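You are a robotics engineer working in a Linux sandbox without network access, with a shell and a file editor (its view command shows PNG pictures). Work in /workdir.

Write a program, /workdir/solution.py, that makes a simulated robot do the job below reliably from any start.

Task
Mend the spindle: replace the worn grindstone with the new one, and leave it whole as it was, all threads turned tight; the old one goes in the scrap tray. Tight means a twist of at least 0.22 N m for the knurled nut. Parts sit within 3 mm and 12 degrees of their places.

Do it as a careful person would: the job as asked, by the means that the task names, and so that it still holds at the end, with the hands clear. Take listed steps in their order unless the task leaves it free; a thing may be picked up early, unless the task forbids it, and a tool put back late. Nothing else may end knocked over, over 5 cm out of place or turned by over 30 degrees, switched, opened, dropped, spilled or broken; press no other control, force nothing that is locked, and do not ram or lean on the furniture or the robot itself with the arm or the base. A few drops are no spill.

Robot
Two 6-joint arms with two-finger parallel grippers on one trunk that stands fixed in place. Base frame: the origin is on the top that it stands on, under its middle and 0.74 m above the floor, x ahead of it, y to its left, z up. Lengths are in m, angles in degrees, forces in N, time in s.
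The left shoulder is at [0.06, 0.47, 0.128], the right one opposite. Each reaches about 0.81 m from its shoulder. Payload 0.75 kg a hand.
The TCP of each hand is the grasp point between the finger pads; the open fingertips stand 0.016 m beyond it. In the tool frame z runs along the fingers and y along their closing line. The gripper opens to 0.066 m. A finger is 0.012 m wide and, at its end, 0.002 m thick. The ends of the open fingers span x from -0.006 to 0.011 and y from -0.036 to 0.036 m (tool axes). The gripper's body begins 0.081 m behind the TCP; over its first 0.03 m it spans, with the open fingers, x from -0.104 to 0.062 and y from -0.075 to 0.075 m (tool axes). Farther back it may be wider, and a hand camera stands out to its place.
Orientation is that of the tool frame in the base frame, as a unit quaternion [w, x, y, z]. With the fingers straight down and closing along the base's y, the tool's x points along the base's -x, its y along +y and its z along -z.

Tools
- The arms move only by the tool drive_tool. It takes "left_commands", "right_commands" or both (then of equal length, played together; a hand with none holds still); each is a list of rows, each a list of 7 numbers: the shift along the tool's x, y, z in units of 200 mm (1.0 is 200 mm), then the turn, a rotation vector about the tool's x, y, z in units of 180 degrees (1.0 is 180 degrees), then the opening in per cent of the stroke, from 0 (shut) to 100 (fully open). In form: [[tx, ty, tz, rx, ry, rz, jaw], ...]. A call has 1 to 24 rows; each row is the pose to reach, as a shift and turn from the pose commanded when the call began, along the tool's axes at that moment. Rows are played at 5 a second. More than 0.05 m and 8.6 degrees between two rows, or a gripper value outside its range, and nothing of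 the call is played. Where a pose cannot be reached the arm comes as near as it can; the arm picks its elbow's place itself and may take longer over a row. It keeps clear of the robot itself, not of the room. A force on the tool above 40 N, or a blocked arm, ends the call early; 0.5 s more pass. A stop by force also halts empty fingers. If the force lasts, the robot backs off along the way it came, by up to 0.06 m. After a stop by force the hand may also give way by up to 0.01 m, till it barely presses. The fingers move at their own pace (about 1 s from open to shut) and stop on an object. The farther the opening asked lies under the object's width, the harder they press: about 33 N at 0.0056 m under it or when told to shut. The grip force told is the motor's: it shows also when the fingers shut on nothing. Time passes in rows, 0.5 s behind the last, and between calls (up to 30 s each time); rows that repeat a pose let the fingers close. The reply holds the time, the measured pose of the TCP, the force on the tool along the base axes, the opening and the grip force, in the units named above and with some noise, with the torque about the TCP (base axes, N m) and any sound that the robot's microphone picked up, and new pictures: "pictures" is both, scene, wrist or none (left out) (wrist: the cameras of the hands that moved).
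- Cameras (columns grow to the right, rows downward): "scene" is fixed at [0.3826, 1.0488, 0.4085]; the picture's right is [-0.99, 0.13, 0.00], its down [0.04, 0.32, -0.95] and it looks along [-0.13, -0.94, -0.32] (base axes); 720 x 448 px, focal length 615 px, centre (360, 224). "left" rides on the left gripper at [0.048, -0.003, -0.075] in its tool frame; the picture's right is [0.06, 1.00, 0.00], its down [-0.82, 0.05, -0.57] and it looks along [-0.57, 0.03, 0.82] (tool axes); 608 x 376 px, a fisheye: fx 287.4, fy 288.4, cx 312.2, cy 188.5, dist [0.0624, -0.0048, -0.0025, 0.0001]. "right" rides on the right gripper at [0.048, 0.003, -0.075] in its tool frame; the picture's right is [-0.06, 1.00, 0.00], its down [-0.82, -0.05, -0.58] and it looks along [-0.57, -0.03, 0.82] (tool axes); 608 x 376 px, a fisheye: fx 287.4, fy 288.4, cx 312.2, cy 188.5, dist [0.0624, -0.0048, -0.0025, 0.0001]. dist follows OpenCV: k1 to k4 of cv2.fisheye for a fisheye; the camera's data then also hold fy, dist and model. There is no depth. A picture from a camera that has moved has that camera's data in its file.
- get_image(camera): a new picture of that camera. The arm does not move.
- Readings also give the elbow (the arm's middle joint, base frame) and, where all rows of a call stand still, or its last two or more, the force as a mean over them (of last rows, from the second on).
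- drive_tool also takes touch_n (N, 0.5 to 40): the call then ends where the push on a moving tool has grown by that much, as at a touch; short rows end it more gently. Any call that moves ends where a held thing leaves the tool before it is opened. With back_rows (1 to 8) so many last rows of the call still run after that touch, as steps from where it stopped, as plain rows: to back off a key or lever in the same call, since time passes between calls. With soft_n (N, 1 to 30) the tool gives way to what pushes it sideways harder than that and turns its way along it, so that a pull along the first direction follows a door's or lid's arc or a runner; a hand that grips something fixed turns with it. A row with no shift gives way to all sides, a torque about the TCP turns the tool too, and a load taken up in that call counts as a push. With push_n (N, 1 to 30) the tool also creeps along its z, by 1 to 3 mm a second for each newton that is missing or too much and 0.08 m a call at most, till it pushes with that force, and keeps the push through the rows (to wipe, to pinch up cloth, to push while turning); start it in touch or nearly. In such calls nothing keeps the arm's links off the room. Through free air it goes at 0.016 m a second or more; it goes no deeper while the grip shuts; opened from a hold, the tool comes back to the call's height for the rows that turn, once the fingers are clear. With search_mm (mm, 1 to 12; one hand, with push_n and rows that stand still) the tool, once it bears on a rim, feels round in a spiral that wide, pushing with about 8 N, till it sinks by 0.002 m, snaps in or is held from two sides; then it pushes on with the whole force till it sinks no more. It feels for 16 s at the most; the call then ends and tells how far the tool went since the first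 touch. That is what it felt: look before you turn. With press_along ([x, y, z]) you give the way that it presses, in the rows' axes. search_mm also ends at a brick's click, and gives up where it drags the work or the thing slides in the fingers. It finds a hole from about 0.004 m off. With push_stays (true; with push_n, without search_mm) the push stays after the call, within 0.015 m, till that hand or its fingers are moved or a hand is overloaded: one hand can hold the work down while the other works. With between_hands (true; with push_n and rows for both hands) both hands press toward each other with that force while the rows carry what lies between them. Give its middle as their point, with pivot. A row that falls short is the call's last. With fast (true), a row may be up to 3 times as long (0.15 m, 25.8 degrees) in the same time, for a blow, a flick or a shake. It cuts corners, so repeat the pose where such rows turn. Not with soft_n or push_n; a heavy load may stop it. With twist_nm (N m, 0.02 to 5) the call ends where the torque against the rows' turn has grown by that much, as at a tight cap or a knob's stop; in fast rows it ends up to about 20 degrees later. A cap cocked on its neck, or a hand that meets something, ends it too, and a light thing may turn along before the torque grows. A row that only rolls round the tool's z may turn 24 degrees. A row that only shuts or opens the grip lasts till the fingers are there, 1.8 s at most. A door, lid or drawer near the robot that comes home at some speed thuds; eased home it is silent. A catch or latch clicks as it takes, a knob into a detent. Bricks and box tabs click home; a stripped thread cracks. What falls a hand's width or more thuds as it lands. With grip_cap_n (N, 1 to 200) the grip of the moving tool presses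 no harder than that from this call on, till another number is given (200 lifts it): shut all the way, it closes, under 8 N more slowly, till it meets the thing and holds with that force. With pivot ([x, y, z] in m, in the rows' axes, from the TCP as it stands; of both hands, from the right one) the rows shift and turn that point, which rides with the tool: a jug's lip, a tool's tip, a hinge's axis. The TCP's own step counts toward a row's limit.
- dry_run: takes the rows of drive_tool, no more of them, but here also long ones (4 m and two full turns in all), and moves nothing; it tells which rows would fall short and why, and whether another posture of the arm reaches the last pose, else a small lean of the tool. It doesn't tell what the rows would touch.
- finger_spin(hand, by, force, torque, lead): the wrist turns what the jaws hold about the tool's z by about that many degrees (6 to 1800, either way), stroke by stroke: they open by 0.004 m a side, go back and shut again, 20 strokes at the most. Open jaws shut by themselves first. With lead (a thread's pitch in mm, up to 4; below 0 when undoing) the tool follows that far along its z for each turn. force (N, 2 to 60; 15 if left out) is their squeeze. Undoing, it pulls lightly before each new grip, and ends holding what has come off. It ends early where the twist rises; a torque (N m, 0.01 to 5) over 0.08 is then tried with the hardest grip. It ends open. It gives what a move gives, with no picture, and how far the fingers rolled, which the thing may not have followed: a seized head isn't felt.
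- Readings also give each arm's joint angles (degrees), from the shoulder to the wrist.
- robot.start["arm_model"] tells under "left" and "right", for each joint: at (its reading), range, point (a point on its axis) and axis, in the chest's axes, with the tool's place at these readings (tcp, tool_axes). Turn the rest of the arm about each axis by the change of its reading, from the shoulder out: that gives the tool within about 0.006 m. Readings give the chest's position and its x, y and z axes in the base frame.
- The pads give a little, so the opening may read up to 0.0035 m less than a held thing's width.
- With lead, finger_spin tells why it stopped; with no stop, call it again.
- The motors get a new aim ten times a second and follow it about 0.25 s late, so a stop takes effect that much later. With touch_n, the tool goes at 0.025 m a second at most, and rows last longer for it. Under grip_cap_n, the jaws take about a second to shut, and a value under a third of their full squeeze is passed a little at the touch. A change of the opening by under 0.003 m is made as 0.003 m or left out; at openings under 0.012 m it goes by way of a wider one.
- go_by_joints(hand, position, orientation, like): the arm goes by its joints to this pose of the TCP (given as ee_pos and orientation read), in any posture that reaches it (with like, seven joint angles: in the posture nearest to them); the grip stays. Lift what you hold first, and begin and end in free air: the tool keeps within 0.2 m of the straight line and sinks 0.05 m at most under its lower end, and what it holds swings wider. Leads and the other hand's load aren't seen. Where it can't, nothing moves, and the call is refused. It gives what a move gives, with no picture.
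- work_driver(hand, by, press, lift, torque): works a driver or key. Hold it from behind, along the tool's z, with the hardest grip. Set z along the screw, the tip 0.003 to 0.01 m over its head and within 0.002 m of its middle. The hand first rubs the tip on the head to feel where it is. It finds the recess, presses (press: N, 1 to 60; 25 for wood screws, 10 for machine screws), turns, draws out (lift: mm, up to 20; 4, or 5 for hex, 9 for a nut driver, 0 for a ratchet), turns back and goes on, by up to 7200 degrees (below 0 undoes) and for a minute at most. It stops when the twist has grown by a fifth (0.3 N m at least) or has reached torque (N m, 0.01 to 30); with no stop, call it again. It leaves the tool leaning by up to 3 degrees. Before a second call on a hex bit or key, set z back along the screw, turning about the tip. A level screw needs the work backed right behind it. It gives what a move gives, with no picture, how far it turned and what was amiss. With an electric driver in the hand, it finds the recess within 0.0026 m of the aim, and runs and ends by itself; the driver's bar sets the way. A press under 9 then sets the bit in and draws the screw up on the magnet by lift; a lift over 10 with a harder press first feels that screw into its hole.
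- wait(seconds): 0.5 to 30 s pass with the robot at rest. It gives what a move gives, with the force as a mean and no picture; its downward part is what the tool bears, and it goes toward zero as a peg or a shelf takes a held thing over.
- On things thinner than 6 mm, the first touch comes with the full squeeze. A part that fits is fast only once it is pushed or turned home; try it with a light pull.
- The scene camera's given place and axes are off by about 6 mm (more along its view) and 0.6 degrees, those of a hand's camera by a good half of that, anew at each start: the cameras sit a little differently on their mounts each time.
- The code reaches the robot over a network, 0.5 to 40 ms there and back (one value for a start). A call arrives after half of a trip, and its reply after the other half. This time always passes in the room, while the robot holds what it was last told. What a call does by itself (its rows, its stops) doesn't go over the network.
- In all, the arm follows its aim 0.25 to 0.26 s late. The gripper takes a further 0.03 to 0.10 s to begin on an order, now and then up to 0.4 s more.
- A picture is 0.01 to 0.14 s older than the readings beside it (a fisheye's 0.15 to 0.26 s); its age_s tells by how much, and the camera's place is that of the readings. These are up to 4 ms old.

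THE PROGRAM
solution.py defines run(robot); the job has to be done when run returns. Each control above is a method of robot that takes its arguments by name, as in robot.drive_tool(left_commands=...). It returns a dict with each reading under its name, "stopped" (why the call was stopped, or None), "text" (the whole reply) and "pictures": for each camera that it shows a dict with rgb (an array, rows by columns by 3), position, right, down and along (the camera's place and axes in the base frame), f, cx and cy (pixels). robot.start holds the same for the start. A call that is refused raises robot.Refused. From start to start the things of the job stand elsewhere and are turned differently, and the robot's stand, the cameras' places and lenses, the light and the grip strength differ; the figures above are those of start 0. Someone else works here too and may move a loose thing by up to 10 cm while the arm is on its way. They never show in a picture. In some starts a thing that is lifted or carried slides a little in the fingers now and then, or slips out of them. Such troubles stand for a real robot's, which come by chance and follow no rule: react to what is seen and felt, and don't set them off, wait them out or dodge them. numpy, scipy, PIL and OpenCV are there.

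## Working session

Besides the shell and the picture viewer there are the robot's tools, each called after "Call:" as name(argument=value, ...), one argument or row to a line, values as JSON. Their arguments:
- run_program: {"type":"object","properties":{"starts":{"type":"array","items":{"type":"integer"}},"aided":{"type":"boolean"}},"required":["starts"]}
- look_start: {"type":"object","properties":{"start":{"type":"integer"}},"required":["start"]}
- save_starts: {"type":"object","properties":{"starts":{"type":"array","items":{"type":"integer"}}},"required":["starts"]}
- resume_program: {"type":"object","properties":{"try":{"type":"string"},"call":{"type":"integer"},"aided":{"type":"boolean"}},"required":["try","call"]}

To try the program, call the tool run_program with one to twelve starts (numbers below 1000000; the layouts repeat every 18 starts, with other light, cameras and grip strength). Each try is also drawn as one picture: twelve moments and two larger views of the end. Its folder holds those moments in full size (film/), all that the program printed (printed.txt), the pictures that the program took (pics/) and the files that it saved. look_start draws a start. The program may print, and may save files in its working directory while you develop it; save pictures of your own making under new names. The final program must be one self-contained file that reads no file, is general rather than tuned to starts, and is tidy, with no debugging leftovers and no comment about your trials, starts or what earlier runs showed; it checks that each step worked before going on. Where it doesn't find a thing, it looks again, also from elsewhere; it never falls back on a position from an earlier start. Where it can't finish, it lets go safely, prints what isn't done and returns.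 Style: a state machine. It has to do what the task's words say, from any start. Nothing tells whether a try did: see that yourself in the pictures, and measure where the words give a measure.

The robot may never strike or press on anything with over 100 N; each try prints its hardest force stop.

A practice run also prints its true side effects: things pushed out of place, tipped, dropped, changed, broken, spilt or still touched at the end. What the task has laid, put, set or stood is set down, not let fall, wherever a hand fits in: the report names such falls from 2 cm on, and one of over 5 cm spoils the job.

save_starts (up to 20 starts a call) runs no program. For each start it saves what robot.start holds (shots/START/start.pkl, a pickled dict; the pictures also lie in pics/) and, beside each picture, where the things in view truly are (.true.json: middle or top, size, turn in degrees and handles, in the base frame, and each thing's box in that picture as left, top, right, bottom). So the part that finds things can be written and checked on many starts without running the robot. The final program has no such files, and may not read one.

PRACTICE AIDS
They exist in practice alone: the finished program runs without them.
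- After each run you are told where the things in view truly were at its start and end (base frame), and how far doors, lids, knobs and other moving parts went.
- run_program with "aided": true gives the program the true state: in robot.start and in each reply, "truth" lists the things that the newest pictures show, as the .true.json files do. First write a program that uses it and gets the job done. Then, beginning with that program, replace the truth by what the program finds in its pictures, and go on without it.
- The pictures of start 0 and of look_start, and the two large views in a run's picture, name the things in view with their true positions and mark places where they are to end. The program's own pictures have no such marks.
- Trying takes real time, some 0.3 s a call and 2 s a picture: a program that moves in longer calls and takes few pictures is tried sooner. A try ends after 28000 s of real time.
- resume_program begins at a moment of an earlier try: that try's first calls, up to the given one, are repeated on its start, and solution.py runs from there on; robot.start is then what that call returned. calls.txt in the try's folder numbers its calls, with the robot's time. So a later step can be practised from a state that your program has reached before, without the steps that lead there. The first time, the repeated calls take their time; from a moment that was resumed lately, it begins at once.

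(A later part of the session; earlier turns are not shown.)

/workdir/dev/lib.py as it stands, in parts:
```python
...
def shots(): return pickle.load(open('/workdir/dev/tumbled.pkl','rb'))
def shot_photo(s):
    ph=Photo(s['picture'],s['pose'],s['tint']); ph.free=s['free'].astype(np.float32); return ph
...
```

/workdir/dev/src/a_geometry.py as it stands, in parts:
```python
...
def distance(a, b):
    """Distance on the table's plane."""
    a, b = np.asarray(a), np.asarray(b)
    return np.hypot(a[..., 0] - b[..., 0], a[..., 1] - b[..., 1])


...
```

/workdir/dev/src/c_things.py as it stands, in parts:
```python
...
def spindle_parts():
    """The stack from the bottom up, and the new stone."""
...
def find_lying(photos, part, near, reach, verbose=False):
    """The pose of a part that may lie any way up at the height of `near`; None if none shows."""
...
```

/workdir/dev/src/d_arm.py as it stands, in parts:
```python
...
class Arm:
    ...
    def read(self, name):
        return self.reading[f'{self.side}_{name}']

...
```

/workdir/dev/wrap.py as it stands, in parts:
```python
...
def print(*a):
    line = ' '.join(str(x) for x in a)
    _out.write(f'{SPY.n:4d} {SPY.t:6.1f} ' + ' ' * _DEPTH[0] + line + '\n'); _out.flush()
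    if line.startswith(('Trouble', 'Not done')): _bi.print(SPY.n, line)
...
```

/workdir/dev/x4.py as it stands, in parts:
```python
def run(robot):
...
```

```bash
cd /workdir; cat dev/t_lying.py; cat dev/x4.py; cat dev/wrap.py; cat dev/build.sh dev/resume.sh
```

```text
"""two-photo examination on the dataset; python3 t_lying.py part [pics]"""
exec(open('/workdir/dev/lib.py').read())
import time, multiprocessing as mp
cv2.setNumThreads(1)
parts={p.name:p for p in spindle_parts()}
S=shots(); groups={}
for s in S: groups.setdefault((s['run'],s['part'],tuple(s['truth']['centre'])),[]).append(s)
def work(g):
    part=parts[g[0]['part']]; c=np.array(g[0]['truth']['centre']); out=[]; t0=time.time()
    for ss,near,reach in (([g[0]],c*[1,1,0]+[.05,.05,0],.2),(g[-2:],c*[1,1,0]+[.01,.01,0],.04)):
        phs=[shot_photo(s) for s in ss]; r=find_lying(phs,part,near,reach); ph=phs[-1]
        im,M=crop(ph,c,.1 if part.name=='guard' else part.radius*1.8,160); txt='none'
        if r:
            p,q,w=r; uv=ph.pixels(apply(p,part.edges(ph.eye(p))[:,:3]))@M[:,:2].T+M[:,2]
            for u in uv: cv2.circle(im,tuple(int(round(x)) for x in np.clip(u,-999,999)),1,(0,255,0),-1)
            e=1e3*(apply(p,[part.height/2*UP])[0]-c); txt="t%3.0f y%4.0f q%.2f w%4.0f e%4.0f,%4.0f,%3.0f"%(tilt_of(p),heading(p[:3,2]),q,w,*e)
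        cv2.putText(im,f"{g[0]['run'][9:]}/{ss[-1]['n']} t{g[0]['truth']['tilt']}",(2,14),0,.45,(0,0,255),1); out.append((txt,im))
    return f"{g[0]['run'][9:]:>3}/{g[0]['n']} {part.name:10} t{g[0]['truth']['tilt']:3} | {out[0][0]:40} | {out[1][0]} {time.time()-t0:.0f}s",[o[1] for o in out]
G=[g for g in groups.values() if any(k in g[0]['part'] for k in sys.argv[1].split(',')) and len(g)>2]; G.sort(key=lambda g:g[0]['part'])
with mp.Pool(8) as P: R=P.map(work,G)
for t,_ in R: print(t)
show(tile([i for _,ims in R for i in ims],10))


def run(robot):
    j = Job(robot); j.survey(); j.gauge(); room = j.room
    rng = np.random.default_rng(int(robot.start['left_ee_pos'][0] * 1e4) + int(robot.start['right_ee_pos'][1] * -1e4))
    plain = Arm.drive; armed = [False]; where = [None]
    def drive(arm, aims, **o):
        if armed[0] and arm.load and len(aims) > 5:
            poses = pose_of(arm.shoulder, np.asarray(aims)); z = (poses @ arm.hold)[:, 2, 3]
            ks = np.nonzero(z[:-2] > 0.055)[0]
            if len(ks):
                k = rng.choice(ks); armed[0] = False; where[0] = (poses[k] @ arm.hold)[:3, 3]
                if k > 8: plain(arm, aims[:k - 6]); poses = poses[k - 6:]; k = 6
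                poses = poses[:k + 3]; base = inverse(pose_of(arm.shoulder, arm.aim))
                steps = np.array([step_of(base @ p) for p in poses])
                jaw = np.where(np.arange(len(steps)) >= k, min(100, 100 * (arm.load.width + 0.004) / FULL_OPENING), 0)
                arm.reading = robot.drive_tool(**{arm.side + '_commands': np.c_[steps[:, 3:] / .2, steps[:, :3] / np.pi, jaw].tolist()})
                arm.aim = joints_of(arm.shoulder, poses[-1]) if not arm.reading['stopped'] else arm.read_joints()
                raise Setback('dropped')
        return plain(arm, aims, **o)
    Arm.drive = drive
    def truth(part, near):
        SPY.truth.pop(_NAMES[part.name], None)
        robot.wait(seconds=2); robot.get_image(camera='scene'); robot.wait(seconds=.5)
        if _NAMES[part.name] not in SPY.truth:
            j.attempt(j.look_at, None, near * [1, 1, 0]); robot.wait(seconds=.5)
        return SPY.truth.get(_NAMES[part.name])
    def shoot(part, t):
        c = np.array(t['centre']); side = rng.uniform(0, 360)
        for off, slant, s in ((rng.normal(0, .05, 3) * [1, 1, 0], 0, None), (0, 0, None), (0, 28, side), (0, 28, side + 120)):
            try:
                j.look_at(None, c + off, slant, s); print('SHOT', part.name, '|', SPY.n); robot.wait(seconds=.5)
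            except Setback as e: print('no shot', e)
    def outcome(part):
        for arm in j.arms:
            if arm.load: arm.load = None; arm.set_fingers(FULL_OPENING)
        t = truth(part, where[0])
        _bi.print('DROP', part.name, t and (t['tilt'], t['foot_top_z'][0], round(1e3 * distance(t['centre'], room.spindle[:3, 3]))))
        if t: part.foot = np.r_[t['centre'][:2], max(0, t['foot_top_z'][0])]
        part.place = 'table' if t else 'lost'
        if t and distance(part.foot, room.spindle[:3, 3]) < .005: part.place = 'spindle'
        good = t and t['tilt'] < 4 and (part.foot[2] < .003 or part.place == 'spindle')
        if t and not good: shoot(part, t)
        return good
    def turn_over(part, t, tilt_from):
        """lean +40 -> -45 with the pose from the truth"""
        best = (np.inf,)
        for arm in only:
            grips = part.tumbled_grips(); lean = np.degrees(np.arcsin(grips[..., 2, 0]))
            after = tilt_of(grips @ tipped(np.zeros(3), 0, -85) @ inverse(grips) @ part.pose)
            costs = room.cost(arm, grips, FULL_OPENING, [part]) + abs(lean - 40) + 100 * abs(grips[..., 2, 1]) + (grips[..., 2, 2] > 0) * 1e3 + 100 * (after < tilt_from + 60)
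            if costs.min() < best[0]: best = costs.min(), arm, grips[np.unravel_index(np.argmin(costs), costs.shape)]
        cost, arm, grip = best; print('turn_over', part.name, cost, arm.side, _desc(grip))
        if cost > 60: raise Setback('cannot turn')
        arm.set_fingers(min(FULL_OPENING, part.width + .02))
        j.go(arm, raised(grip, 0.07)); arm.settle(raised(grip, 0.03)); arm.lower(grip); arm.set_fingers(0)
        print('width', arm.read('width'))
        arm.hold, arm.load, part.place = inverse(arm.pose()) @ part.pose, part, 'hand'; arm.move(0.03, pace=0.012)
        tools = hand_pose(np.zeros(3), YAWS, -45); poses = part.grounded(tools @ arm.hold); poses[:, :2, 3] = 0
        spots = room.spots[room.gaps(room.spots) > 0.06]; spots = spots[np.argsort(distance(spots, part.foot))[:60:3]]
        poses = upright(spots[:, None]) @ poses
        costs = room.cost(arm, raised(poses, .003) @ inverse(arm.hold), 0.04) + 5 * distance(spots, part.foot)[:, None] + angle_between(poses @ inverse(arm.hold), arm.pose()) / 200
        pose = poses[cheapest(costs)]; tool = pose @ inverse(arm.hold)
        j.go(arm, raised(tool, 0.028)); arm.lower(raised(tool, -0.015))
        part.tumble = arm.pose() @ arm.hold; arm.set_fingers(min(FULL_OPENING, part.width + .02)); arm.load, part.place = None, 'table'
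        arm.move(0.05, pace=0.012); t = truth(part, part.middle)
        _bi.print('TURNED', part.name, round(float(tilt_of(part.tumble))), t and (t['tilt'], t['foot_top_z'][0], round(1e3 * distance(t['centre'], part.middle))))
        tilt = t['tilt']; yaw = heading(part.tumble[:3, 2])
        part.tumble = tipped(t['centre'], yaw, tilt) @ upright(-part.height / 2 * UP); part.foot = np.r_[t['centre'][:2], 0]
        print('POSE', part.name, yaw); shoot(part, t)
        return t
    for f in (j.guard_off, j.nut_off):
        for _ in range(2):
            try: f(); break
            except Setback: j.attempt(j.recover)
    j.attempt(j.flange_off); j.attempt(j.recover); arm = j.take(j.worn, 'table'); j.park(arm, 'table'); only = [arm]
    stone = j.worn
    if rng.random() < .5:
        try: arm = j.take(j.new, 'table'); j.park(arm, 'table'); stone = j.new; only = [arm]
        except Setback as e: _bi.print('new:', e); j.attempt(j.recover)
    try: turn_over(stone, None, 0)
    except Setback as e:
        _bi.print('stone test:', e); j.attempt(j.recover)
        for arm in j.arms:
            if arm.load: j.attempt(j.park, arm, 'table')
    for part in (j.flange, j.worn, j.new, j.nut, j.guard):
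        if part.tumble is not None: continue
        for k in range(4 if part is j.flange else 2):
            try:
                arm = j.take(part, 'table'); hover = raised(room.spindle, CLEAR_HEIGHT)
                tools = upright(hover[:3, 3], YAWS) @ inverse(arm.hold); tool = tools[cheapest(room.cost(arm, tools, part.width) + angle_between(tools, arm.pose()) / 100)]
                armed[0] = k % 2 == 0
                j.go(arm, tool); armed[0] = True; j.park(arm, 'table'); armed[0] = False
            except Setback as e:
                if 'dropped' not in str(e):
                    _bi.print('other', part.name, str(e)[:60]); j.attempt(j.recover); armed[0] = False
                    for arm in j.arms:
                        if arm.load: j.attempt(j.park, arm, 'table')
                    break
                if not outcome(part): break
    for arm in j.arms: j.attempt(j.retire, arm)


# ---- dev wrapper
import pickle as _pk, sys as _sys, traceback as _tb, builtins as _bi, time as _time
np.set_printoptions(precision=4, suppress=True, linewidth=170)
RESUME = None
_out = open('out.txt', 'w'); _LOG = []; _DEPTH = [0]; _NP = [0]
def print(*a):
    line = ' '.join(str(x) for x in a)
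    _out.write(f'{SPY.n:4d} {SPY.t:6.1f} ' + ' ' * _DEPTH[0] + line + '\n'); _out.flush()
    if line.startswith(('Trouble', 'Not done')): _bi.print(SPY.n, line)
class _Spy:
    def __init__(s, robot):
        s._r = robot; s.start = robot.start; s.Refused = robot.Refused; s.n = 0; s.t = 0; s.truth = {}; s.seen = {}; s.pic = 0
        s.note(robot.start)
    def note(s, r):
        s.t = r.get('t', s.t)
        if r.get('pictures'): s.pic = s.n
        for t in r.get('truth', []):
            if 'centre' in t: s.truth[t['name']] = t; s.seen[t['name']] = s.pic
    def __getattr__(s, name):
        def call(**kw):
            t0 = _time.time(); r = getattr(s._r, name)(**kw); s.n += 1; s.note(r); r['real'] = _time.time() - t0
            f = _sys._getframe(1); st = []
            while f is not None:
                if f.f_code.co_name != 'traced': st.append(f.f_code.co_name)
                f = f.f_back
            _LOG.append((s.n, name, st[:8], kw, dict(r)))
            if r.get('stopped') or r.get('heard'): print('** stopped:', r.get('stopped'), 'heard:', r.get('heard'))
            return r
        return call
_NAMES = {'worn stone': 'worn grindstone', 'new stone': 'new grindstone', 'flange': 'clamp flange', 'nut': 'knurled nut', 'guard': 'wheel guard'}
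def _mm(v): return '(' + ','.join(f'{1000 * x:.1f}' for x in v) + ')'
def _err(part, foot):
    t = SPY.truth.get(_NAMES[part.name])
    if not t: return ''
    c = np.array(t['centre']); c[2] = t['foot_top_z'][0]
    return f" err{_mm(foot - c)} tilt {t.get('tilt')} yaw {t.get('yaw')}" + ('' if SPY.seen[_NAMES[part.name]] == SPY.pic else ' stale')
def _desc(p): return f"{_mm(p[:3, 3])} y{heading(-p[:3, 0]):.0f}/l{np.degrees(np.arcsin(p[2, 0])):.0f}"
def _short(a):
    if isinstance(a, Part): return a.name
    if isinstance(a, Arm): return a.side
    if isinstance(a, np.ndarray) and a.shape == (4, 4): return _desc(a) if a[2, 2] < 0 else f'{_mm(a[:3, 3])}@{heading(a[:3, 0]):.0f}'
    if isinstance(a, np.ndarray) and a.shape == (3,): return _mm(a)
    if isinstance(a, (float, np.floating)): return f'{a:.4g}'
    if isinstance(a, tuple): return '(' + ', '.join(_short(x) for x in a) + ')'
    if isinstance(a, (str, int, bool, np.bool_, np.integer, State)) or a is None: return str(a)
    return '.'
def _trace(owner, name, after=None, enter=True):
    if (name not in globals()) if owner is None else not hasattr(owner, name): return
    fn = globals()[name] if owner is None else getattr(owner, name)
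    def traced(*a, **k):
        shown = ' '.join(_short(x) for x in a if not isinstance(x, Job))
        if enter: print(name, shown)
        if _DEPTH[0] == 0 and owner is Job: _snap(a[0], name)
        _DEPTH[0] += 1
        try: r = fn(*a, **k)
        finally: _DEPTH[0] -= 1
        if after or not enter or r is not None: print(('= ' if enter else name + ' ' + shown + ' = ') + _short(r), after(r, *a, **k) if after else '')
        return r
    if owner is None: globals()[name] = traced
    else: setattr(owner, name, traced)
class _Pk(_pk.Pickler):
    def persistent_id(s, o):
        if o is SPY: return 'robot'
        if isinstance(o, Photo): return 'none'
        if isinstance(o, dict) and 'rgb' in o: return 'none'
        if isinstance(o, type) and o.__name__ in globals() and globals()[o.__name__] is o: return 'g:' + o.__name__
class _Un(_pk.Unpickler):
    def persistent_load(s, i): return SPY if i == 'robot' else None if i == 'none' else globals()[i[2:]]
def _snap(job, name):
    with open(f'snap_{SPY.n}_{name}.pkl', 'wb') as f: _Pk(f).dump(job)
def _install():
    for s in State:
        _trace(Job, s.name.lower())
    for n in 'recover leave look_at seek face_guard take bring fit_on slide_on lay_in_tray park set_down check_tray unscrew'.split(): _trace(Job, n)
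    _trace(Job, 'take_hold', lambda r, j, arm, part, *a: f"w {arm.read('width')} hold {_mm(arm.hold[:3, 3])}")
    _trace(Job, 'spot', lambda r, j, ph, part, *a, **k: _mm(part.foot) + _err(part, part.foot), False)
    _trace(Job, 'track', lambda r, j, ph, part, *a, **k: _mm(part.foot) + _err(part, part.foot), False)
    _trace(Job, 'check_hold', lambda r, j, arm, part, *a, **k: 'hold ' + _mm(arm.hold[:3, 3]) + f" w {arm.read('width')} tip {np.degrees(np.arccos(min(1, (arm.pose() @ arm.hold)[2, 2]))):.1f}" + _err(part, (arm.pose() @ arm.hold)[:3, 3]), False)
    _trace(Job, 'let_go', None, False)
    _trace(Job, 'choose_grip', None, False); _trace(Job, 'choose_spot', None, False)
    _trace(Job, 'find_shaftx', lambda r, j, *a: 'off ' + _mm(r - j.room.spindle[:3, 3] - SHAFT_TOP * UP))
    _trace(Arm, 'press', lambda r, arm, pose, *a: 'miss ' + _mm((arm.pose() - pose)[:3, 3]) + f' F {[c[4]["left_wrist_force" if arm.side == "left" else "right_wrist_force"][2] for c in _LOG[-8:] if "t" in c[4]]}', False)
    _trace(Arm, 'comes_up', lambda r, arm, *a: f'F {[c[4][arm.side + "_wrist_force"][2] for c in _LOG[-5:] if "t" in c[4]]}', False)
    _trace(None, 'shows_tray', None, False); _trace(Arm, 'feel_for_hole', lambda r, arm: _desc(arm.pose()), False)
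    _trace(Job, 'choose_stroke', lambda r, j: f'{j.worker.side} gauged {[a.side for a in j.gauged]} stroke {j.stroke} lean {j.nut_lean} ' + f' spindle {_short(j.room.spindle)}' + _err(j.guard, j.guard.foot) + f' tray {_short(j.room.tray)} leaflet {_short(j.room.leaflet)} spots {len(j.room.spots)} offs {np.round(np.degrees(j.arms[0].offsets), 2)} offs_r {np.round(np.degrees(j.arms[1].offsets), 2)}', False)
    _trace(Job, 'turn_nut', lambda r, j, *a, **k: f'foot {_mm(j.nut.foot)} T {j.worker.twist():.2f} F {j.worker.read("wrist_force")} w {j.worker.read("width")}' + _err(j.nut, j.nut.foot), False)
    _trace(Arm, 'settle', lambda r, arm, pose: 'miss ' + _mm((arm.pose() - pose)[:3, 3]) + f' {angle_between(arm.pose(), pose):.1f}deg', False)
    _trace(Arm, 'lower', lambda r, arm, pose, *a, **k: 'miss ' + _mm((arm.pose() - pose)[:3, 3]) + f' F {arm.read("wrist_force")}', False)
    _trace(Room, 'travel', lambda r, room, arm, pose, *a, **k: 'miss ' + _mm((arm.pose() - pose)[:3, 3]), False)
    _trace(Calibration, 'learn', None, False)
    _trace(None, 'fit_part', None, False)
_run = run
def run(robot):
    global SPY
    SPY = _Spy(robot); _pk.dump(dict(robot.start), open('start.pkl', 'wb')); _install(); t0 = _time.time()
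    try:
        if RESUME:
            job = _Un(open(RESUME, 'rb')).load(); _, n, name = RESUME.split('/')[-1][:-4].split('_', 2); SPY.n = int(n)
            job.setbacks = dict.fromkeys(State, 0); job.state = State[name.upper()]; job.run()
        else: _run(SPY)
    except BaseException:
        print(_tb.format_exc()); _bi.print(_tb.format_exc()[-600:])
    finally:
        _pk.dump(_LOG, open('log.pkl', 'wb'))
        _bi.print('calls', SPY.n, 't', SPY.t, 'real', round(_time.time() - t0), 'from', _time.strftime('%H:%M:%S', _time.gmtime(t0)), 'cpu', round(_time.process_time()))
#!/bin/bash
# build.sh            -> final solution.py
# build.sh dev [file] -> with the logging wrapper (and an optional experiment that redefines run)
cd /workdir
cat dev/src/*.py > solution.py
if [ "$1" = dev ]; then cat $2 dev/wrap.py >> solution.py; fi
python3 -m py_compile solution.py && rm -rf __pycache__ && wc -l solution.py
#!/bin/bash
# resume.sh <snapshot file>
cd /workdir; dev/build.sh dev; sed -i "s#^RESUME = None#RESUME = '$(realpath $1)'#" solution.py
```

```bash
cd /workdir; cat dev/x3.py; cat dev/shots.py; cat dev/lib.py; cat dev/slips.py
```

```text
def run(robot):
    j = Job(robot); j.survey(); j.gauge(); room = j.room
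    rng = np.random.default_rng(int(robot.start['left_ee_pos'][0] * 1e4) + int(robot.start['right_ee_pos'][1] * -1e4))
    plain = Arm.drive; armed = [False]; where = [None]
    def drive(arm, aims, **o):
        if armed[0] and arm.load and len(aims) > 5:
            poses = pose_of(arm.shoulder, np.asarray(aims)); z = (poses @ arm.hold)[:, 2, 3]
            ks = np.nonzero(z[:-2] > 0.055)[0]
            if len(ks):
                k = rng.choice(ks); armed[0] = False; where[0] = (poses[k] @ arm.hold)[:3, 3]
                if k > 8: plain(arm, aims[:k - 6]); poses = poses[k - 6:]; k = 6
                poses = poses[:k + 3]; base = inverse(pose_of(arm.shoulder, arm.aim))
                steps = np.array([step_of(base @ p) for p in poses])
                jaw = np.where(np.arange(len(steps)) >= k, min(100, 100 * (arm.load.width + 0.004) / FULL_OPENING), 0)
                arm.reading = robot.drive_tool(**{arm.side + '_commands': np.c_[steps[:, 3:] / .2, steps[:, :3] / np.pi, jaw].tolist()})
                arm.aim = joints_of(arm.shoulder, poses[-1]) if not arm.reading['stopped'] else arm.read_joints()
                raise Setback('dropped')
        return plain(arm, aims, **o)
    Arm.drive = drive
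    def outcome(part):
        for arm in j.arms:
            if arm.load: arm.load = None; arm.set_fingers(FULL_OPENING)
        SPY.truth.pop(_NAMES[part.name], None)
        robot.wait(seconds=3); robot.get_image(camera='scene'); robot.wait(seconds=.5)
        if _NAMES[part.name] not in SPY.truth:
            j.attempt(j.look_at, None, where[0] * [1, 1, 0]); robot.wait(seconds=.5)
        t = SPY.truth.get(_NAMES[part.name])
        _bi.print('DROP', part.name, 'from r %.0f z %.0f' % (1e3 * distance(where[0], room.spindle[:3, 3]), 1e3 * where[0][2]), '->', t and ('tilt', t['tilt'], 'z', t['foot_top_z'][0], 'r %.0f' % (1e3 * distance(t['centre'], room.spindle[:3, 3])), 'went %.0f' % (1e3 * distance(t['centre'], where[0]))))
        if t: part.foot = np.r_[t['centre'][:2], t['foot_top_z'][0]]
        part.place = 'table' if t else 'lost'
        if t and distance(part.foot, room.spindle[:3, 3]) < .005: part.place = 'spindle'
        return t and t['tilt'] < 4 and (part.foot[2] < .003 or part.place == 'spindle')
    j.guard_off(); j.nut_off(); j.flange_off(); j.worn_out()
    for part in (j.new, j.flange, j.nut, j.guard):
        for k in range(4):
            try:
                arm = j.take(part, 'spindle'); hover = raised(room.spindle, CLEAR_HEIGHT)
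                if arm is not j.worker: j.park(arm, 'spindle'); continue
                tools = upright(hover[:3, 3], YAWS) @ inverse(arm.hold); tool = tools[cheapest(room.cost(arm, tools, part.width) + angle_between(tools, arm.pose()) / 100)]
                armed[0] = k % 2 == 0
                j.go(arm, tool); armed[0] = True; j.park(arm, 'spindle'); armed[0] = False
            except Setback as e:
                if 'dropped' not in str(e): _bi.print('other', part.name, str(e)[:60]); j.attempt(j.recover); armed[0] = False; continue
                if not outcome(part): break
        if part is j.new and part.place == 'table' and k == 3: j.attempt(j.new_in)
    for arm in j.arms: j.attempt(j.retire, arm)
"""dataset of tumbled-part photos from runs 034/035 -> dev/tumbled.pkl"""
exec(open('/workdir/dev/lib.py').read())
out=[]
for d in sorted(glob.glob('/workdir/runs/03[45]_start*')):
    name=d.split('/')[-1]; R=Run(name)
    for n,l in R.calls('SHOT'):
        part=l.split('SHOT')[1].split('|')[0].strip()
        t=R.truth(n,part)
        if t is None: continue
        ph=R.P(n); a=R.arm(n)
        out.append(dict(run=name,n=n,part=part,truth=t,picture=pic(R.L,n),pose=ph.pose,free=ph.free.astype(np.uint8),tint=a.tint,gauged=a.side in [x.side for x in R.job.gauged],spindle=R.job.room.spindle,tray=R.job.room.tray,all=R.L[n+1][3].get('truth',[])))
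pickle.dump(out,open('/workdir/dev/tumbled.pkl','wb')); print(len(out))
"""dev helper: load the modules in dev/src into one namespace"""
import glob,sys,pickle,json,os
sys.path.insert(0,'/workdir/dev')
for _f in sorted(glob.glob('/workdir/dev/src/*.py')): exec(compile(open(_f).read(),_f,'exec'))
np.set_printoptions(precision=4, suppress=True, linewidth=170)
def show(im,name='/workdir/view/m.png'): cv2.imwrite(name,np.clip(im,0,255).astype(np.uint8)[:,:,::-1])
def tile(ims,cols):
    h=max(i.shape[0] for i in ims); w=max(i.shape[1] for i in ims)
    M=np.zeros((h*((len(ims)+cols-1)//cols),w*cols,3),np.uint8)
    for k,i in enumerate(ims): M[(k//cols)*h:(k//cols)*h+i.shape[0],(k%cols)*w:(k%cols)*w+i.shape[1]]=np.clip(i,0,255)
    return M
def read_pose(r,side):
    q=r[side+'_orientation']; return frame(Rotation.from_quat([q[1],q[2],q[3],q[0]]).as_matrix(),np.array(r[side+'_ee_pos']))
def survey_runs():
    return dict(sorted({int(r.split('start')[1]):r for r in glob.glob('/workdir/runs/009_start*')+glob.glob('/workdir/runs/010_start*')}.items()))
def logpics(run):
    out={}; last=None
    for tag,p,R,r in pickle.load(open(run+'/log.pkl','rb')):
        if 't' in r: last=r
        for c,d in r.get('pictures',{}).items(): out[tag if c!='scene' else tag+'_scene']=(d,last,r)
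    return out
def overlay(photo,outline,pose,match=None,s=3,pad=12):
    im=cv2.resize(np.clip(photo.rgb,0,255).astype(np.uint8),None,fx=s,fy=s,interpolation=cv2.INTER_CUBIC)
    uv=photo.pixels(apply(pose,outline[:,:3]))
    for k,u in enumerate(uv): cv2.circle(im,(int(round((u[0]+.5)*s-.5)),int(round((u[1]+.5)*s-.5))),1,(0,255,0) if match is None or match[k]>.3 else (255,0,255),-1)
    a=np.clip(uv.min(0)-pad,0,[600,370]).astype(int)*s; b=np.clip(uv.max(0)+pad,8,[608,376]).astype(int)*s
    return im[a[1]:b[1],a[0]:b[0]]
class Fake:
    def __init__(s,start): s.start=start
def load(run):
    run=glob.glob(f'/workdir/runs/{run}*')[0]; return {n:(name,st,kw,r) for n,name,st,kw,r in pickle.load(open(run+'/log.pkl','rb'))}
def pic(L,n): return next(iter(L[n][3]['pictures'].values()))
def steps(L,a,b,side='left'):
    for n in range(a,b+1):
        name,st,kw,r=L[n]
        if name!='drive_tool': print(n,name); continue
        rows=np.array(kw.get(side+'_commands',[[0]*7]))
        print(n,st[2] if len(st)>2 else '',len(rows),'cmd',np.round(rows[-1,:3]*200,1),'pos',np.round(np.array(r[side+'_ee_pos'])*1e3,1),'F',r[side+'_wrist_force'],'T',r[side+'_ft_torque'],'w',r[side+'_width'],r['stopped'] or '')
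_NAMES = {'worn stone': 'worn grindstone', 'new stone': 'new grindstone', 'flange': 'clamp flange', 'nut': 'knurled nut', 'guard': 'wheel guard'}
class Run:
    """a logged run: job from a snapshot, photos by call number"""
    def __init__(s,run,snap='guard_off'):
        s.dir=glob.glob(f'/workdir/runs/{run}*')[0]; s.L=load(run); s.job=s.snap(snap); s.name=run
        s.lines=[l for l in open(s.dir+'/out.txt') if l[:4].strip().isdigit()]
    def snap(s,name):
        class U(pickle.Unpickler):
            def persistent_load(u,i): return None if i in('robot','none') else globals()[i[2:]]
        fs=sorted(glob.glob(f'{s.dir}/snap_*{name}.pkl'),key=lambda f:int(f.split('snap_')[1].split('_')[0]))
        job=U(open(fs[0],'rb')).load(); st=pickle.load(open(s.dir+'/start.pkl','rb'))
        for a in job.arms: a.tint=camera_tint(st['pictures'][a.side])
        return job
    def arm(s,n):
        side=s.L[n][2]['camera']; arm=s.job.arms[side=='right']; k=n
        while side+'_width' not in s.L[k][3]: k-=1
        arm.reading=s.L[k][3]; return arm
    def P(s,n): return s.arm(n).photo_of(pic(s.L,n))
    def truth(s,n,name):
        for k in (n+1,n):
            for t in s.L.get(k,[0,0,0,{}])[3].get('truth',[]):
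                if t['name']==_NAMES.get(name,name) and 'centre' in t: return t
    def calls(s,word):
        return [(int(l.split()[0]),l) for l in s.lines if l.split()[2:3]==[word]]
def vec(text,k=0):
    import re
    return np.array(eval(re.findall(r'\(-?[\d.]+,-?[\d.]+,-?[\d.]+\)',text)[k]))/1e3
def shots(): return pickle.load(open('/workdir/dev/tumbled.pkl','rb'))
def shot_photo(s):
    ph=Photo(s['picture'],s['pose'],s['tint']); ph.free=s['free'].astype(np.float32); return ph
def crop(ph,c,half,size=200,im=None):
    uv=ph.pixels(np.array(c)); h=half/np.linalg.norm(c-ph.pose[:3,3])*287; k=size/2/h
    M=np.float32([[k,0,size/2-k*uv[0]],[0,k,size/2-k*uv[1]]])
    return np.ascontiguousarray(np.clip(cv2.warpAffine(ph.rgb if im is None else im,M,(size,size),flags=cv2.INTER_CUBIC),0,255).astype(np.uint8)),M
"""list slip-outs: where the hand was, and where the part came to lie"""
exec(open('/workdir/dev/lib.py').read())
np.set_printoptions(precision=0)
for pat in sys.argv[1:]:
    for d in sorted(glob.glob(f'/workdir/runs/{pat}*')):
        if not os.path.exists(d+'/log.pkl'): continue
        L=load(d.split('/')[-1])
        for n,(name,st,kw,r) in L.items():
            if 'left the tool' not in str(r.get('stopped')): continue
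            side='left' if 'left_commands' in kw else 'right'; k=n-1
            while side+'_width' not in L[k][3]: k-=1
            p0=np.array(L[k][3][side+'_ee_pos']); p1=np.array(r[side+'_ee_pos'])
            held=min((t for t in L[k][3].get('truth',[]) if 'centre' in t and 'tray' not in t['name']),key=lambda t:np.linalg.norm(np.r_[t['centre'][:2],t['foot_top_z'][1]]-p0),default=None)
            seq=[]
            for m in range(n,n+12):
                for t in L.get(m,[0,0,0,{}])[3].get('truth',[]):
                    if held and t['name']==held['name'] and 'centre' in t:
                        e=(tuple(int(1000*x) for x in t['centre']),t['tilt'])
                        if not seq or seq[-1]!=e: seq.append(e)
            print(d.split('/')[-1],n,held and held['name'],st[2:5],'rows',len(kw[side+'_commands']),r['stopped'][11:17],'from',p0*1e3,'to',p1*1e3,'heard',r.get('heard'),seq[:4])
```

```bash
cd /workdir; grep -h "^DROP\|^TURNED" runs/033*/printed.txt | awk '{$1="";print}' | sort | cut -c1-110 | head -150; python3 - <<'E'
exec(open('/workdir/dev/lib.py').read())
S=shots(); groups={}
for s in S: groups.setdefault((s['part'],s['run'],tuple(s['truth']['centre'])),[]).append(s)
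for k,g in sorted(groups.items()):
    t=g[0]['truth']; print(k[0],k[1],len(g),t['tilt'],t['foot_top_z'],round(1e3*distance(t['centre'],g[0]['spindle'][:3,3])), round(1e3*distance(t['centre'],g[0]['tray'][:3,3])))
E
```

```text
 flange from r 100 z 85 -> ('tilt', 0, 'z', 0.0, 'r 103', 'went 10')
 flange from r 101 z 60 -> ('tilt', 0, 'z', 0.0, 'r 97', 'went 4')
 flange from r 102 z 80 -> ('tilt', 0, 'z', 0.0, 'r 123', 'went 21')
 flange from r 107 z 55 -> ('tilt', 0, 'z', 0.0, 'r 99', 'went 9')
 flange from r 115 z 157 -> ('tilt', 125, 'z', -0.009, 'r 121', 'went 25')
 flange from r 120 z 67 -> ('tilt', 0, 'z', 0.0, 'r 105', 'went 16')
 flange from r 131 z 60 -> ('tilt', 0, 'z', 0.0, 'r 150', 'went 20')
 flange from r 149 z 153 -> ('tilt', 0, 'z', 0.0, 'r 133', 'went 17')
 flange from r 161 z 70 -> ('tilt', 34, 'z', -0.003, 'r 133', 'went 30')
 flange from r 216 z 75 -> ('tilt', 0, 'z', 0.0, 'r 230', 'went 15')
 flange from r 256 z 110 -> ('tilt', 0, 'z', 0.0, 'r 252', 'went 4')
 flange from r 39 z 135 -> ('tilt', 144, 'z', -0.008, 'r 76', 'went 71')
 flange from r 62 z 132 -> ('tilt', 0, 'z', 0.012, 'r 66', 'went 4')
 flange from r 77 z 102 -> ('tilt', 22, 'z', -0.003, 'r 81', 'went 43')
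 flange from r 78 z 104 -> ('tilt', 24, 'z', -0.003, 'r 87', 'went 9')
 flange from r 79 z 64 -> ('tilt', 180, 'z', 0.0, 'r 166', 'went 90')
 flange from r 80 z 93 -> ('tilt', 0, 'z', 0.012, 'r 61', 'went 18')
 flange from r 83 z 112 -> ('tilt', 180, 'z', 0.0, 'r 159', 'went 76')
 flange from r 86 z 96 -> ('tilt', 0, 'z', 0.012, 'r 72', 'went 15')
 flange from r 88 z 90 -> ('tilt', 180, 'z', 0.012, 'r 70', 'went 59')
 flange from r 93 z 90 -> ('tilt', 0, 'z', 0.0, 'r 92', 'went 8')
 guard from r 101 z 100 -> ('tilt', 90, 'z', -0.017, 'r 143', 'went 43')
 guard from r 102 z 90 -> ('tilt', 80, 'z', -0.018, 'r 180', 'went 83')
 guard from r 103 z 58 -> ('tilt', 80, 'z', -0.018, 'r 209', 'went 112')
 guard from r 111 z 92 -> ('tilt', 90, 'z', -0.01, 'r 350', 'went 262')
 guard from r 115 z 74 -> ('tilt', 80, 'z', -0.018, 'r 159', 'went 54')
 guard from r 116 z 87 -> ('tilt', 80, 'z', -0.018, 'r 174', 'went 87')
 guard from r 15 z 132 -> ('tilt', 93, 'z', -0.004, 'r 181', 'went 184')
 guard from r 17 z 137 -> ('tilt', 92, 'z', -0.008, 'r 128', 'went 138')
 guard from r 4 z 135 -> ('tilt', 90, 'z', -0.01, 'r 170', 'went 167')
 guard from r 78 z 129 -> ('tilt', 90, 'z', -0.01, 'r 181', 'went 110')
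 new stone from r 100 z 97 -> ('tilt', 0, 'z', 0.0, 'r 152', 'went 54')
 new stone from r 109 z 60 -> ('tilt', 0, 'z', 0.0, 'r 114', 'went 6')
 new stone from r 109 z 98 -> ('tilt', 0, 'z', 0.0, 'r 105', 'went 14')
 new stone from r 115 z 102 -> ('tilt', 0, 'z', 0.0, 'r 148', 'went 33')
 new stone from r 119 z 95 -> ('tilt', 0, 'z', 0.0, 'r 117', 'went 8')
 new stone from r 123 z 96 -> ('tilt', 0, 'z', 0.0, 'r 158', 'went 35')
 new stone from r 138 z 80 -> ('tilt', 0, 'z', 0.0, 'r 139', 'went 3')
 new stone from r 140 z 91 -> ('tilt', 0, 'z', 0.0, 'r 174', 'went 34')
 new stone from r 17 z 138 -> ('tilt', 90, 'z', -0.012, 'r 189', 'went 172')
 new stone from r 17 z 139 -> ('tilt', 163, 'z', -0.003, 'r 92', 'went 75')
 new stone from r 206 z 71 -> ('tilt', 16, 'z', -0.003, 'r 187', 'went 19')
 new stone from r 258 z 142 -> ('tilt', 0, 'z', 0.0, 'r 250', 'went 8')
 new stone from r 48 z 128 -> ('tilt', 0, 'z', 0.0, 'r 196', 'went 148')
 new stone from r 66 z 114 -> ('tilt', 0, 'z', 0.0, 'r 123', 'went 57')
 new stone from r 74 z 128 -> ('tilt', 21, 'z', -0.004, 'r 93', 'went 51')
 new stone from r 76 z 118 -> ('tilt', 5, 'z', 0.011, 'r 64', 'went 12')
 new stone from r 78 z 108 -> ('tilt', 17, 'z', -0.002, 'r 92', 'went 13')
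 new stone from r 81 z 135 -> ('tilt', 180, 'z', 0.0, 'r 157', 'went 76')
 new stone from r 91 z 153 -> ('tilt', 90, 'z', -0.007, 'r 129', 'went 44')
 new stone from r 93 z 104 -> ('tilt', 17, 'z', -0.003, 'r 116', 'went 24')
 new stone from r 93 z 99 -> ('tilt', 180, 'z', 0.0, 'r 189', 'went 108')
 nut from r 106 z 68 -> ('tilt', 0, 'z', 0.0, 'r 126', 'went 20')
 nut from r 145 z 60 -> ('tilt', 0, 'z', 0.0, 'r 133', 'went 17')
 nut from r 24 z 134 -> ('tilt', 90, 'z', -0.747, 'r 1944', 'went 1949')
 nut from r 26 z 132 -> ('tilt', 180, 'z', 0.0, 'r 166', 'went 192')
 nut from r 31 z 136 -> ('tilt', 0, 'z', 0.0, 'r 145', 'went 115')
 nut from r 48 z 129 -> ('tilt', 0, 'z', 0.012, 'r 56', 'went 9')
 nut from r 51 z 121 -> ('tilt', 0, 'z', 0.012, 'r 61', 'went 10')
 nut from r 54 z 131 -> ('tilt', 38, 'z', -0.007, 'r 90', 'went 37')
 nut from r 55 z 107 -> ('tilt', 0, 'z', 0.012, 'r 71', 'went 21')
 nut from r 62 z 104 -> ('tilt', 180, 'z', 0.0, 'r 102', 'went 40')
 nut from r 72 z 83 -> ('tilt', 180, 'z', 0.0, 'r 153', 'went 86')
 nut from r 79 z 75 -> ('tilt', 0, 'z', 0.0, 'r 106', 'went 28')
 nut from r 81 z 88 -> ('tilt', 180, 'z', 0.0, 'r 198', 'went 127')
 nut from r 84 z 81 -> ('tilt', 180, 'z', 0.0, 'r 147', 'went 65')
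 nut from r 91 z 80 -> ('tilt', 0, 'z', 0.0, 'r 102', 'went 11')
flange 035_start100 4 0 [0.012, 0.026] 73 341
flange 035_start103 4 21 [-0.001, 0.028] 100 201
flange 035_start104 4 0 [0.012, 0.026] 67 362
flange 035_start107 4 180 [0.0, 0.014] 417 135
flange 035_start90 4 175 [-0.001, 0.017] 103 371
flange 035_start93 4 0 [0.012, 0.026] 63 364
flange 035_start94 4 180 [0.0, 0.014] 163 464
flange 035_start95 4 0 [0.061, 0.075] 5 297
flange 035_start97 4 8 [0.012, 0.032] 63 248
guard 035_start100 4 90 [-0.01, 0.084] 396 661
guard 035_start102 4 80 [-0.018, 0.079] 154 263
guard 035_start103 4 90 [-0.01, 0.084] 178 237
guard 035_start104 4 90 [-0.01, 0.084] 213 144
guard 035_start107 4 90 [-0.01, 0.084] 188 134
guard 035_start90 4 80 [-0.018, 0.079] 150 247
guard 035_start94 4 53 [-0.003, 0.139] 12 308
guard 035_start95 2 84 [-0.017, 0.104] 183 349
guard 035_start95 2 84 [-0.017, 0.104] 183 348
guard 035_start97 4 90 [-0.01, 0.084] 186 477
new stone 035_start102 4 90 [0.006, 0.076] 81 378
new stone 035_start104 4 90 [-0.012, 0.069] 376 652
new stone 035_start107 4 21 [-0.004, 0.048] 101 401
new stone 035_start90 4 90 [-0.01, 0.068] 359 142
new stone 035_start93 4 90 [-0.011, 0.069] 244 545
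new stone 035_start95 4 180 [0.0, 0.025] 133 381
new stone 035_start97 4 90 [-0.01, 0.068] 336 208
nut 034_start100 4 90 [-0.006, 0.04] 211 151
nut 034_start100 4 180 [0.0, 0.014] 213 150
nut 034_start103 4 180 [0.0, 0.014] 159 255
nut 034_start103 4 90 [-0.002, 0.036] 162 253
nut 034_start104 4 180 [0.0, 0.014] 255 178
nut 034_start104 4 90 [-0.004, 0.037] 265 147
nut 034_start90 4 90 [-0.005, 0.039] 278 147
nut 034_start90 4 180 [0.0, 0.014] 289 148
nut 034_start92 4 90 [-0.007, 0.041] 260 176
nut 034_start93 4 90 [-0.004, 0.038] 160 449
nut 034_start95 4 180 [0.0, 0.014] 222 141
nut 034_start95 4 90 [-0.008, 0.04] 146 153
nut 034_start97 4 180 [0.0, 0.014] 170 173
nut 034_start97 4 90 [-0.007, 0.041] 150 155
nut 035_start100 4 0 [0.012, 0.026] 49 254
nut 035_start103 4 90 [-0.007, 0.041] 426 667
nut 035_start104 4 180 [0.0, 0.014] 126 181
nut 035_start90 4 180 [0.0, 0.014] 135 172
nut 035_start95 4 0 [0.012, 0.026] 66 247
nut 035_start97 4 180 [0.0, 0.014] 96 205
worn stone 035_start100 4 158 [0.01, 0.059] 100 394
worn stone 035_start102 4 90 [-0.005, 0.063] 280 145
worn stone 035_start103 4 90 [-0.01, 0.068] 293 216
worn stone 035_start104 4 90 [-0.012, 0.07] 159 234
worn stone 035_start107 4 90 [-0.012, 0.069] 510 233
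worn stone 035_start90 4 18 [-0.004, 0.045] 141 206
worn stone 035_start94 4 90 [-0.01, 0.069] 274 324
worn stone 035_start95 4 90 [-0.01, 0.068] 233 509
worn stone 035_start97 4 90 [-0.002, 0.06] 192 124
```

```bash
cd /workdir; ls runs/035_start90 | head -30; grep -il "dropped" runs/035_start*/* 2>/dev/null | head; cat > /tmp/p.py <<'E'
exec(open('/workdir/dev/lib.py').read())
import cProfile,pstats
cv2.setNumThreads(1)
parts={p.name:p for p in spindle_parts()}
S=shots(); groups={}
for s in S: groups.setdefault((s['run'],s['part'],tuple(s['truth']['centre'])),[]).append(s)
g=[g for g in groups.values() if g[0]['part']=='nut'][0]
phs=[shot_photo(s) for s in g[-2:]]; c=np.array(g[0]['truth']['centre'])
cProfile.run("r=find_lying(phs,parts['nut'],c*[1,1,0],.04)",'/tmp/prof'); pstats.Stats('/tmp/prof').sort_stats('cumtime').print_stats(22)
E
python3 /tmp/p.py | cut -c1-150
```

```text
calls.txt
film
film.png
log.pkl
out.txt
pics
printed.txt
snap_0_survey.pkl
snap_176_flange_off.pkl
snap_212_recover.pkl
snap_213_take.pkl
snap_21_gauge.pkl
snap_229_park.pkl
snap_243_take.pkl
snap_264_park.pkl
snap_28_guard_off.pkl
snap_310_look_at.pkl
snap_314_look_at.pkl
snap_317_look_at.pkl
snap_320_look_at.pkl
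snap_323_take.pkl
snap_342_look_at.pkl
snap_346_look_at.pkl
snap_349_look_at.pkl
snap_352_look_at.pkl
snap_355_take.pkl
snap_377_look_at.pkl
snap_380_look_at.pkl
snap_383_look_at.pkl
snap_387_look_at.pkl
runs/035_start100/solution.py
runs/035_start102/solution.py
runs/035_start103/solution.py
runs/035_start104/solution.py
runs/035_start107/solution.py
runs/035_start90/solution.py
runs/035_start91/solution.py
runs/035_start92/solution.py
runs/035_start93/solution.py
runs/035_start94/solution.py
Sat Dec 26 14:04:39 2026    /tmp/prof

         2922860 function calls (2922842 primitive calls) in 19.502 seconds

   Ordered by: cumulative time
   List reduced from 287 to 22 due to restriction <22>

   ncalls  tottime  percall  cumtime  percall filename:lineno(function)
        1    0.000    0.000   19.502   19.502 {built-in method builtins.exec}
        1    0.000    0.000   19.502   19.502 <string>:1(<module>)
        1    0.002    0.002   19.502   19.502 /workdir/dev/src/c_things.py:318(find_lying)
       56    0.019    0.000   16.882    0.301 /workdir/dev/src/c_things.py:302(fit_lying)
      224    0.092    0.000   16.157    0.072 /workdir/dev/src/b_photo.py:149(align)
     1120    0.465    0.000   10.129    0.009 /workdir/dev/src/b_photo.py:161(solve)
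     4480    0.699    0.000    8.910    0.002 /workdir/dev/src/b_photo.py:156(linearised)
    33608    2.048    0.000    5.612    0.000 /workdir/dev/src/b_photo.py:62(pixels)
      224    0.584    0.003    3.996    0.018 /workdir/dev/src/b_photo.py:110(best_shift)
        2    0.095    0.048    2.560    1.280 /workdir/dev/src/c_things.py:267(lying_guesses)
    32704    0.998    0.000    1.888    0.000 /workdir/dev/src/a_geometry.py:69(nudge)
      440    1.886    0.004    1.886    0.004 {matchTemplate}
     9696    1.105    0.000    1.105    0.000 {method 'reduce' of 'numpy.ufunc' objects}
      896    0.326    0.000    1.037    0.001 /workdir/dev/src/b_photo.py:121(nearest_edges)
     1120    0.172    0.000    0.935    0.001 /workdir/dev/src/b_photo.py:104(edge_strength)
    33086    0.396    0.000    0.908    0.000 /workdir/dev/src/a_geometry.py:37(frame)
      672    0.434    0.001    0.849    0.001 /workdir/dev/src/b_photo.py:113(<genexpr>)
      234    0.005    0.000    0.820    0.004 /workdir/dev/src/b_photo.py:10(blur)
    33848    0.592    0.000    0.794    0.000 /workdir/dev/src/a_geometry.py:61(apply)
```

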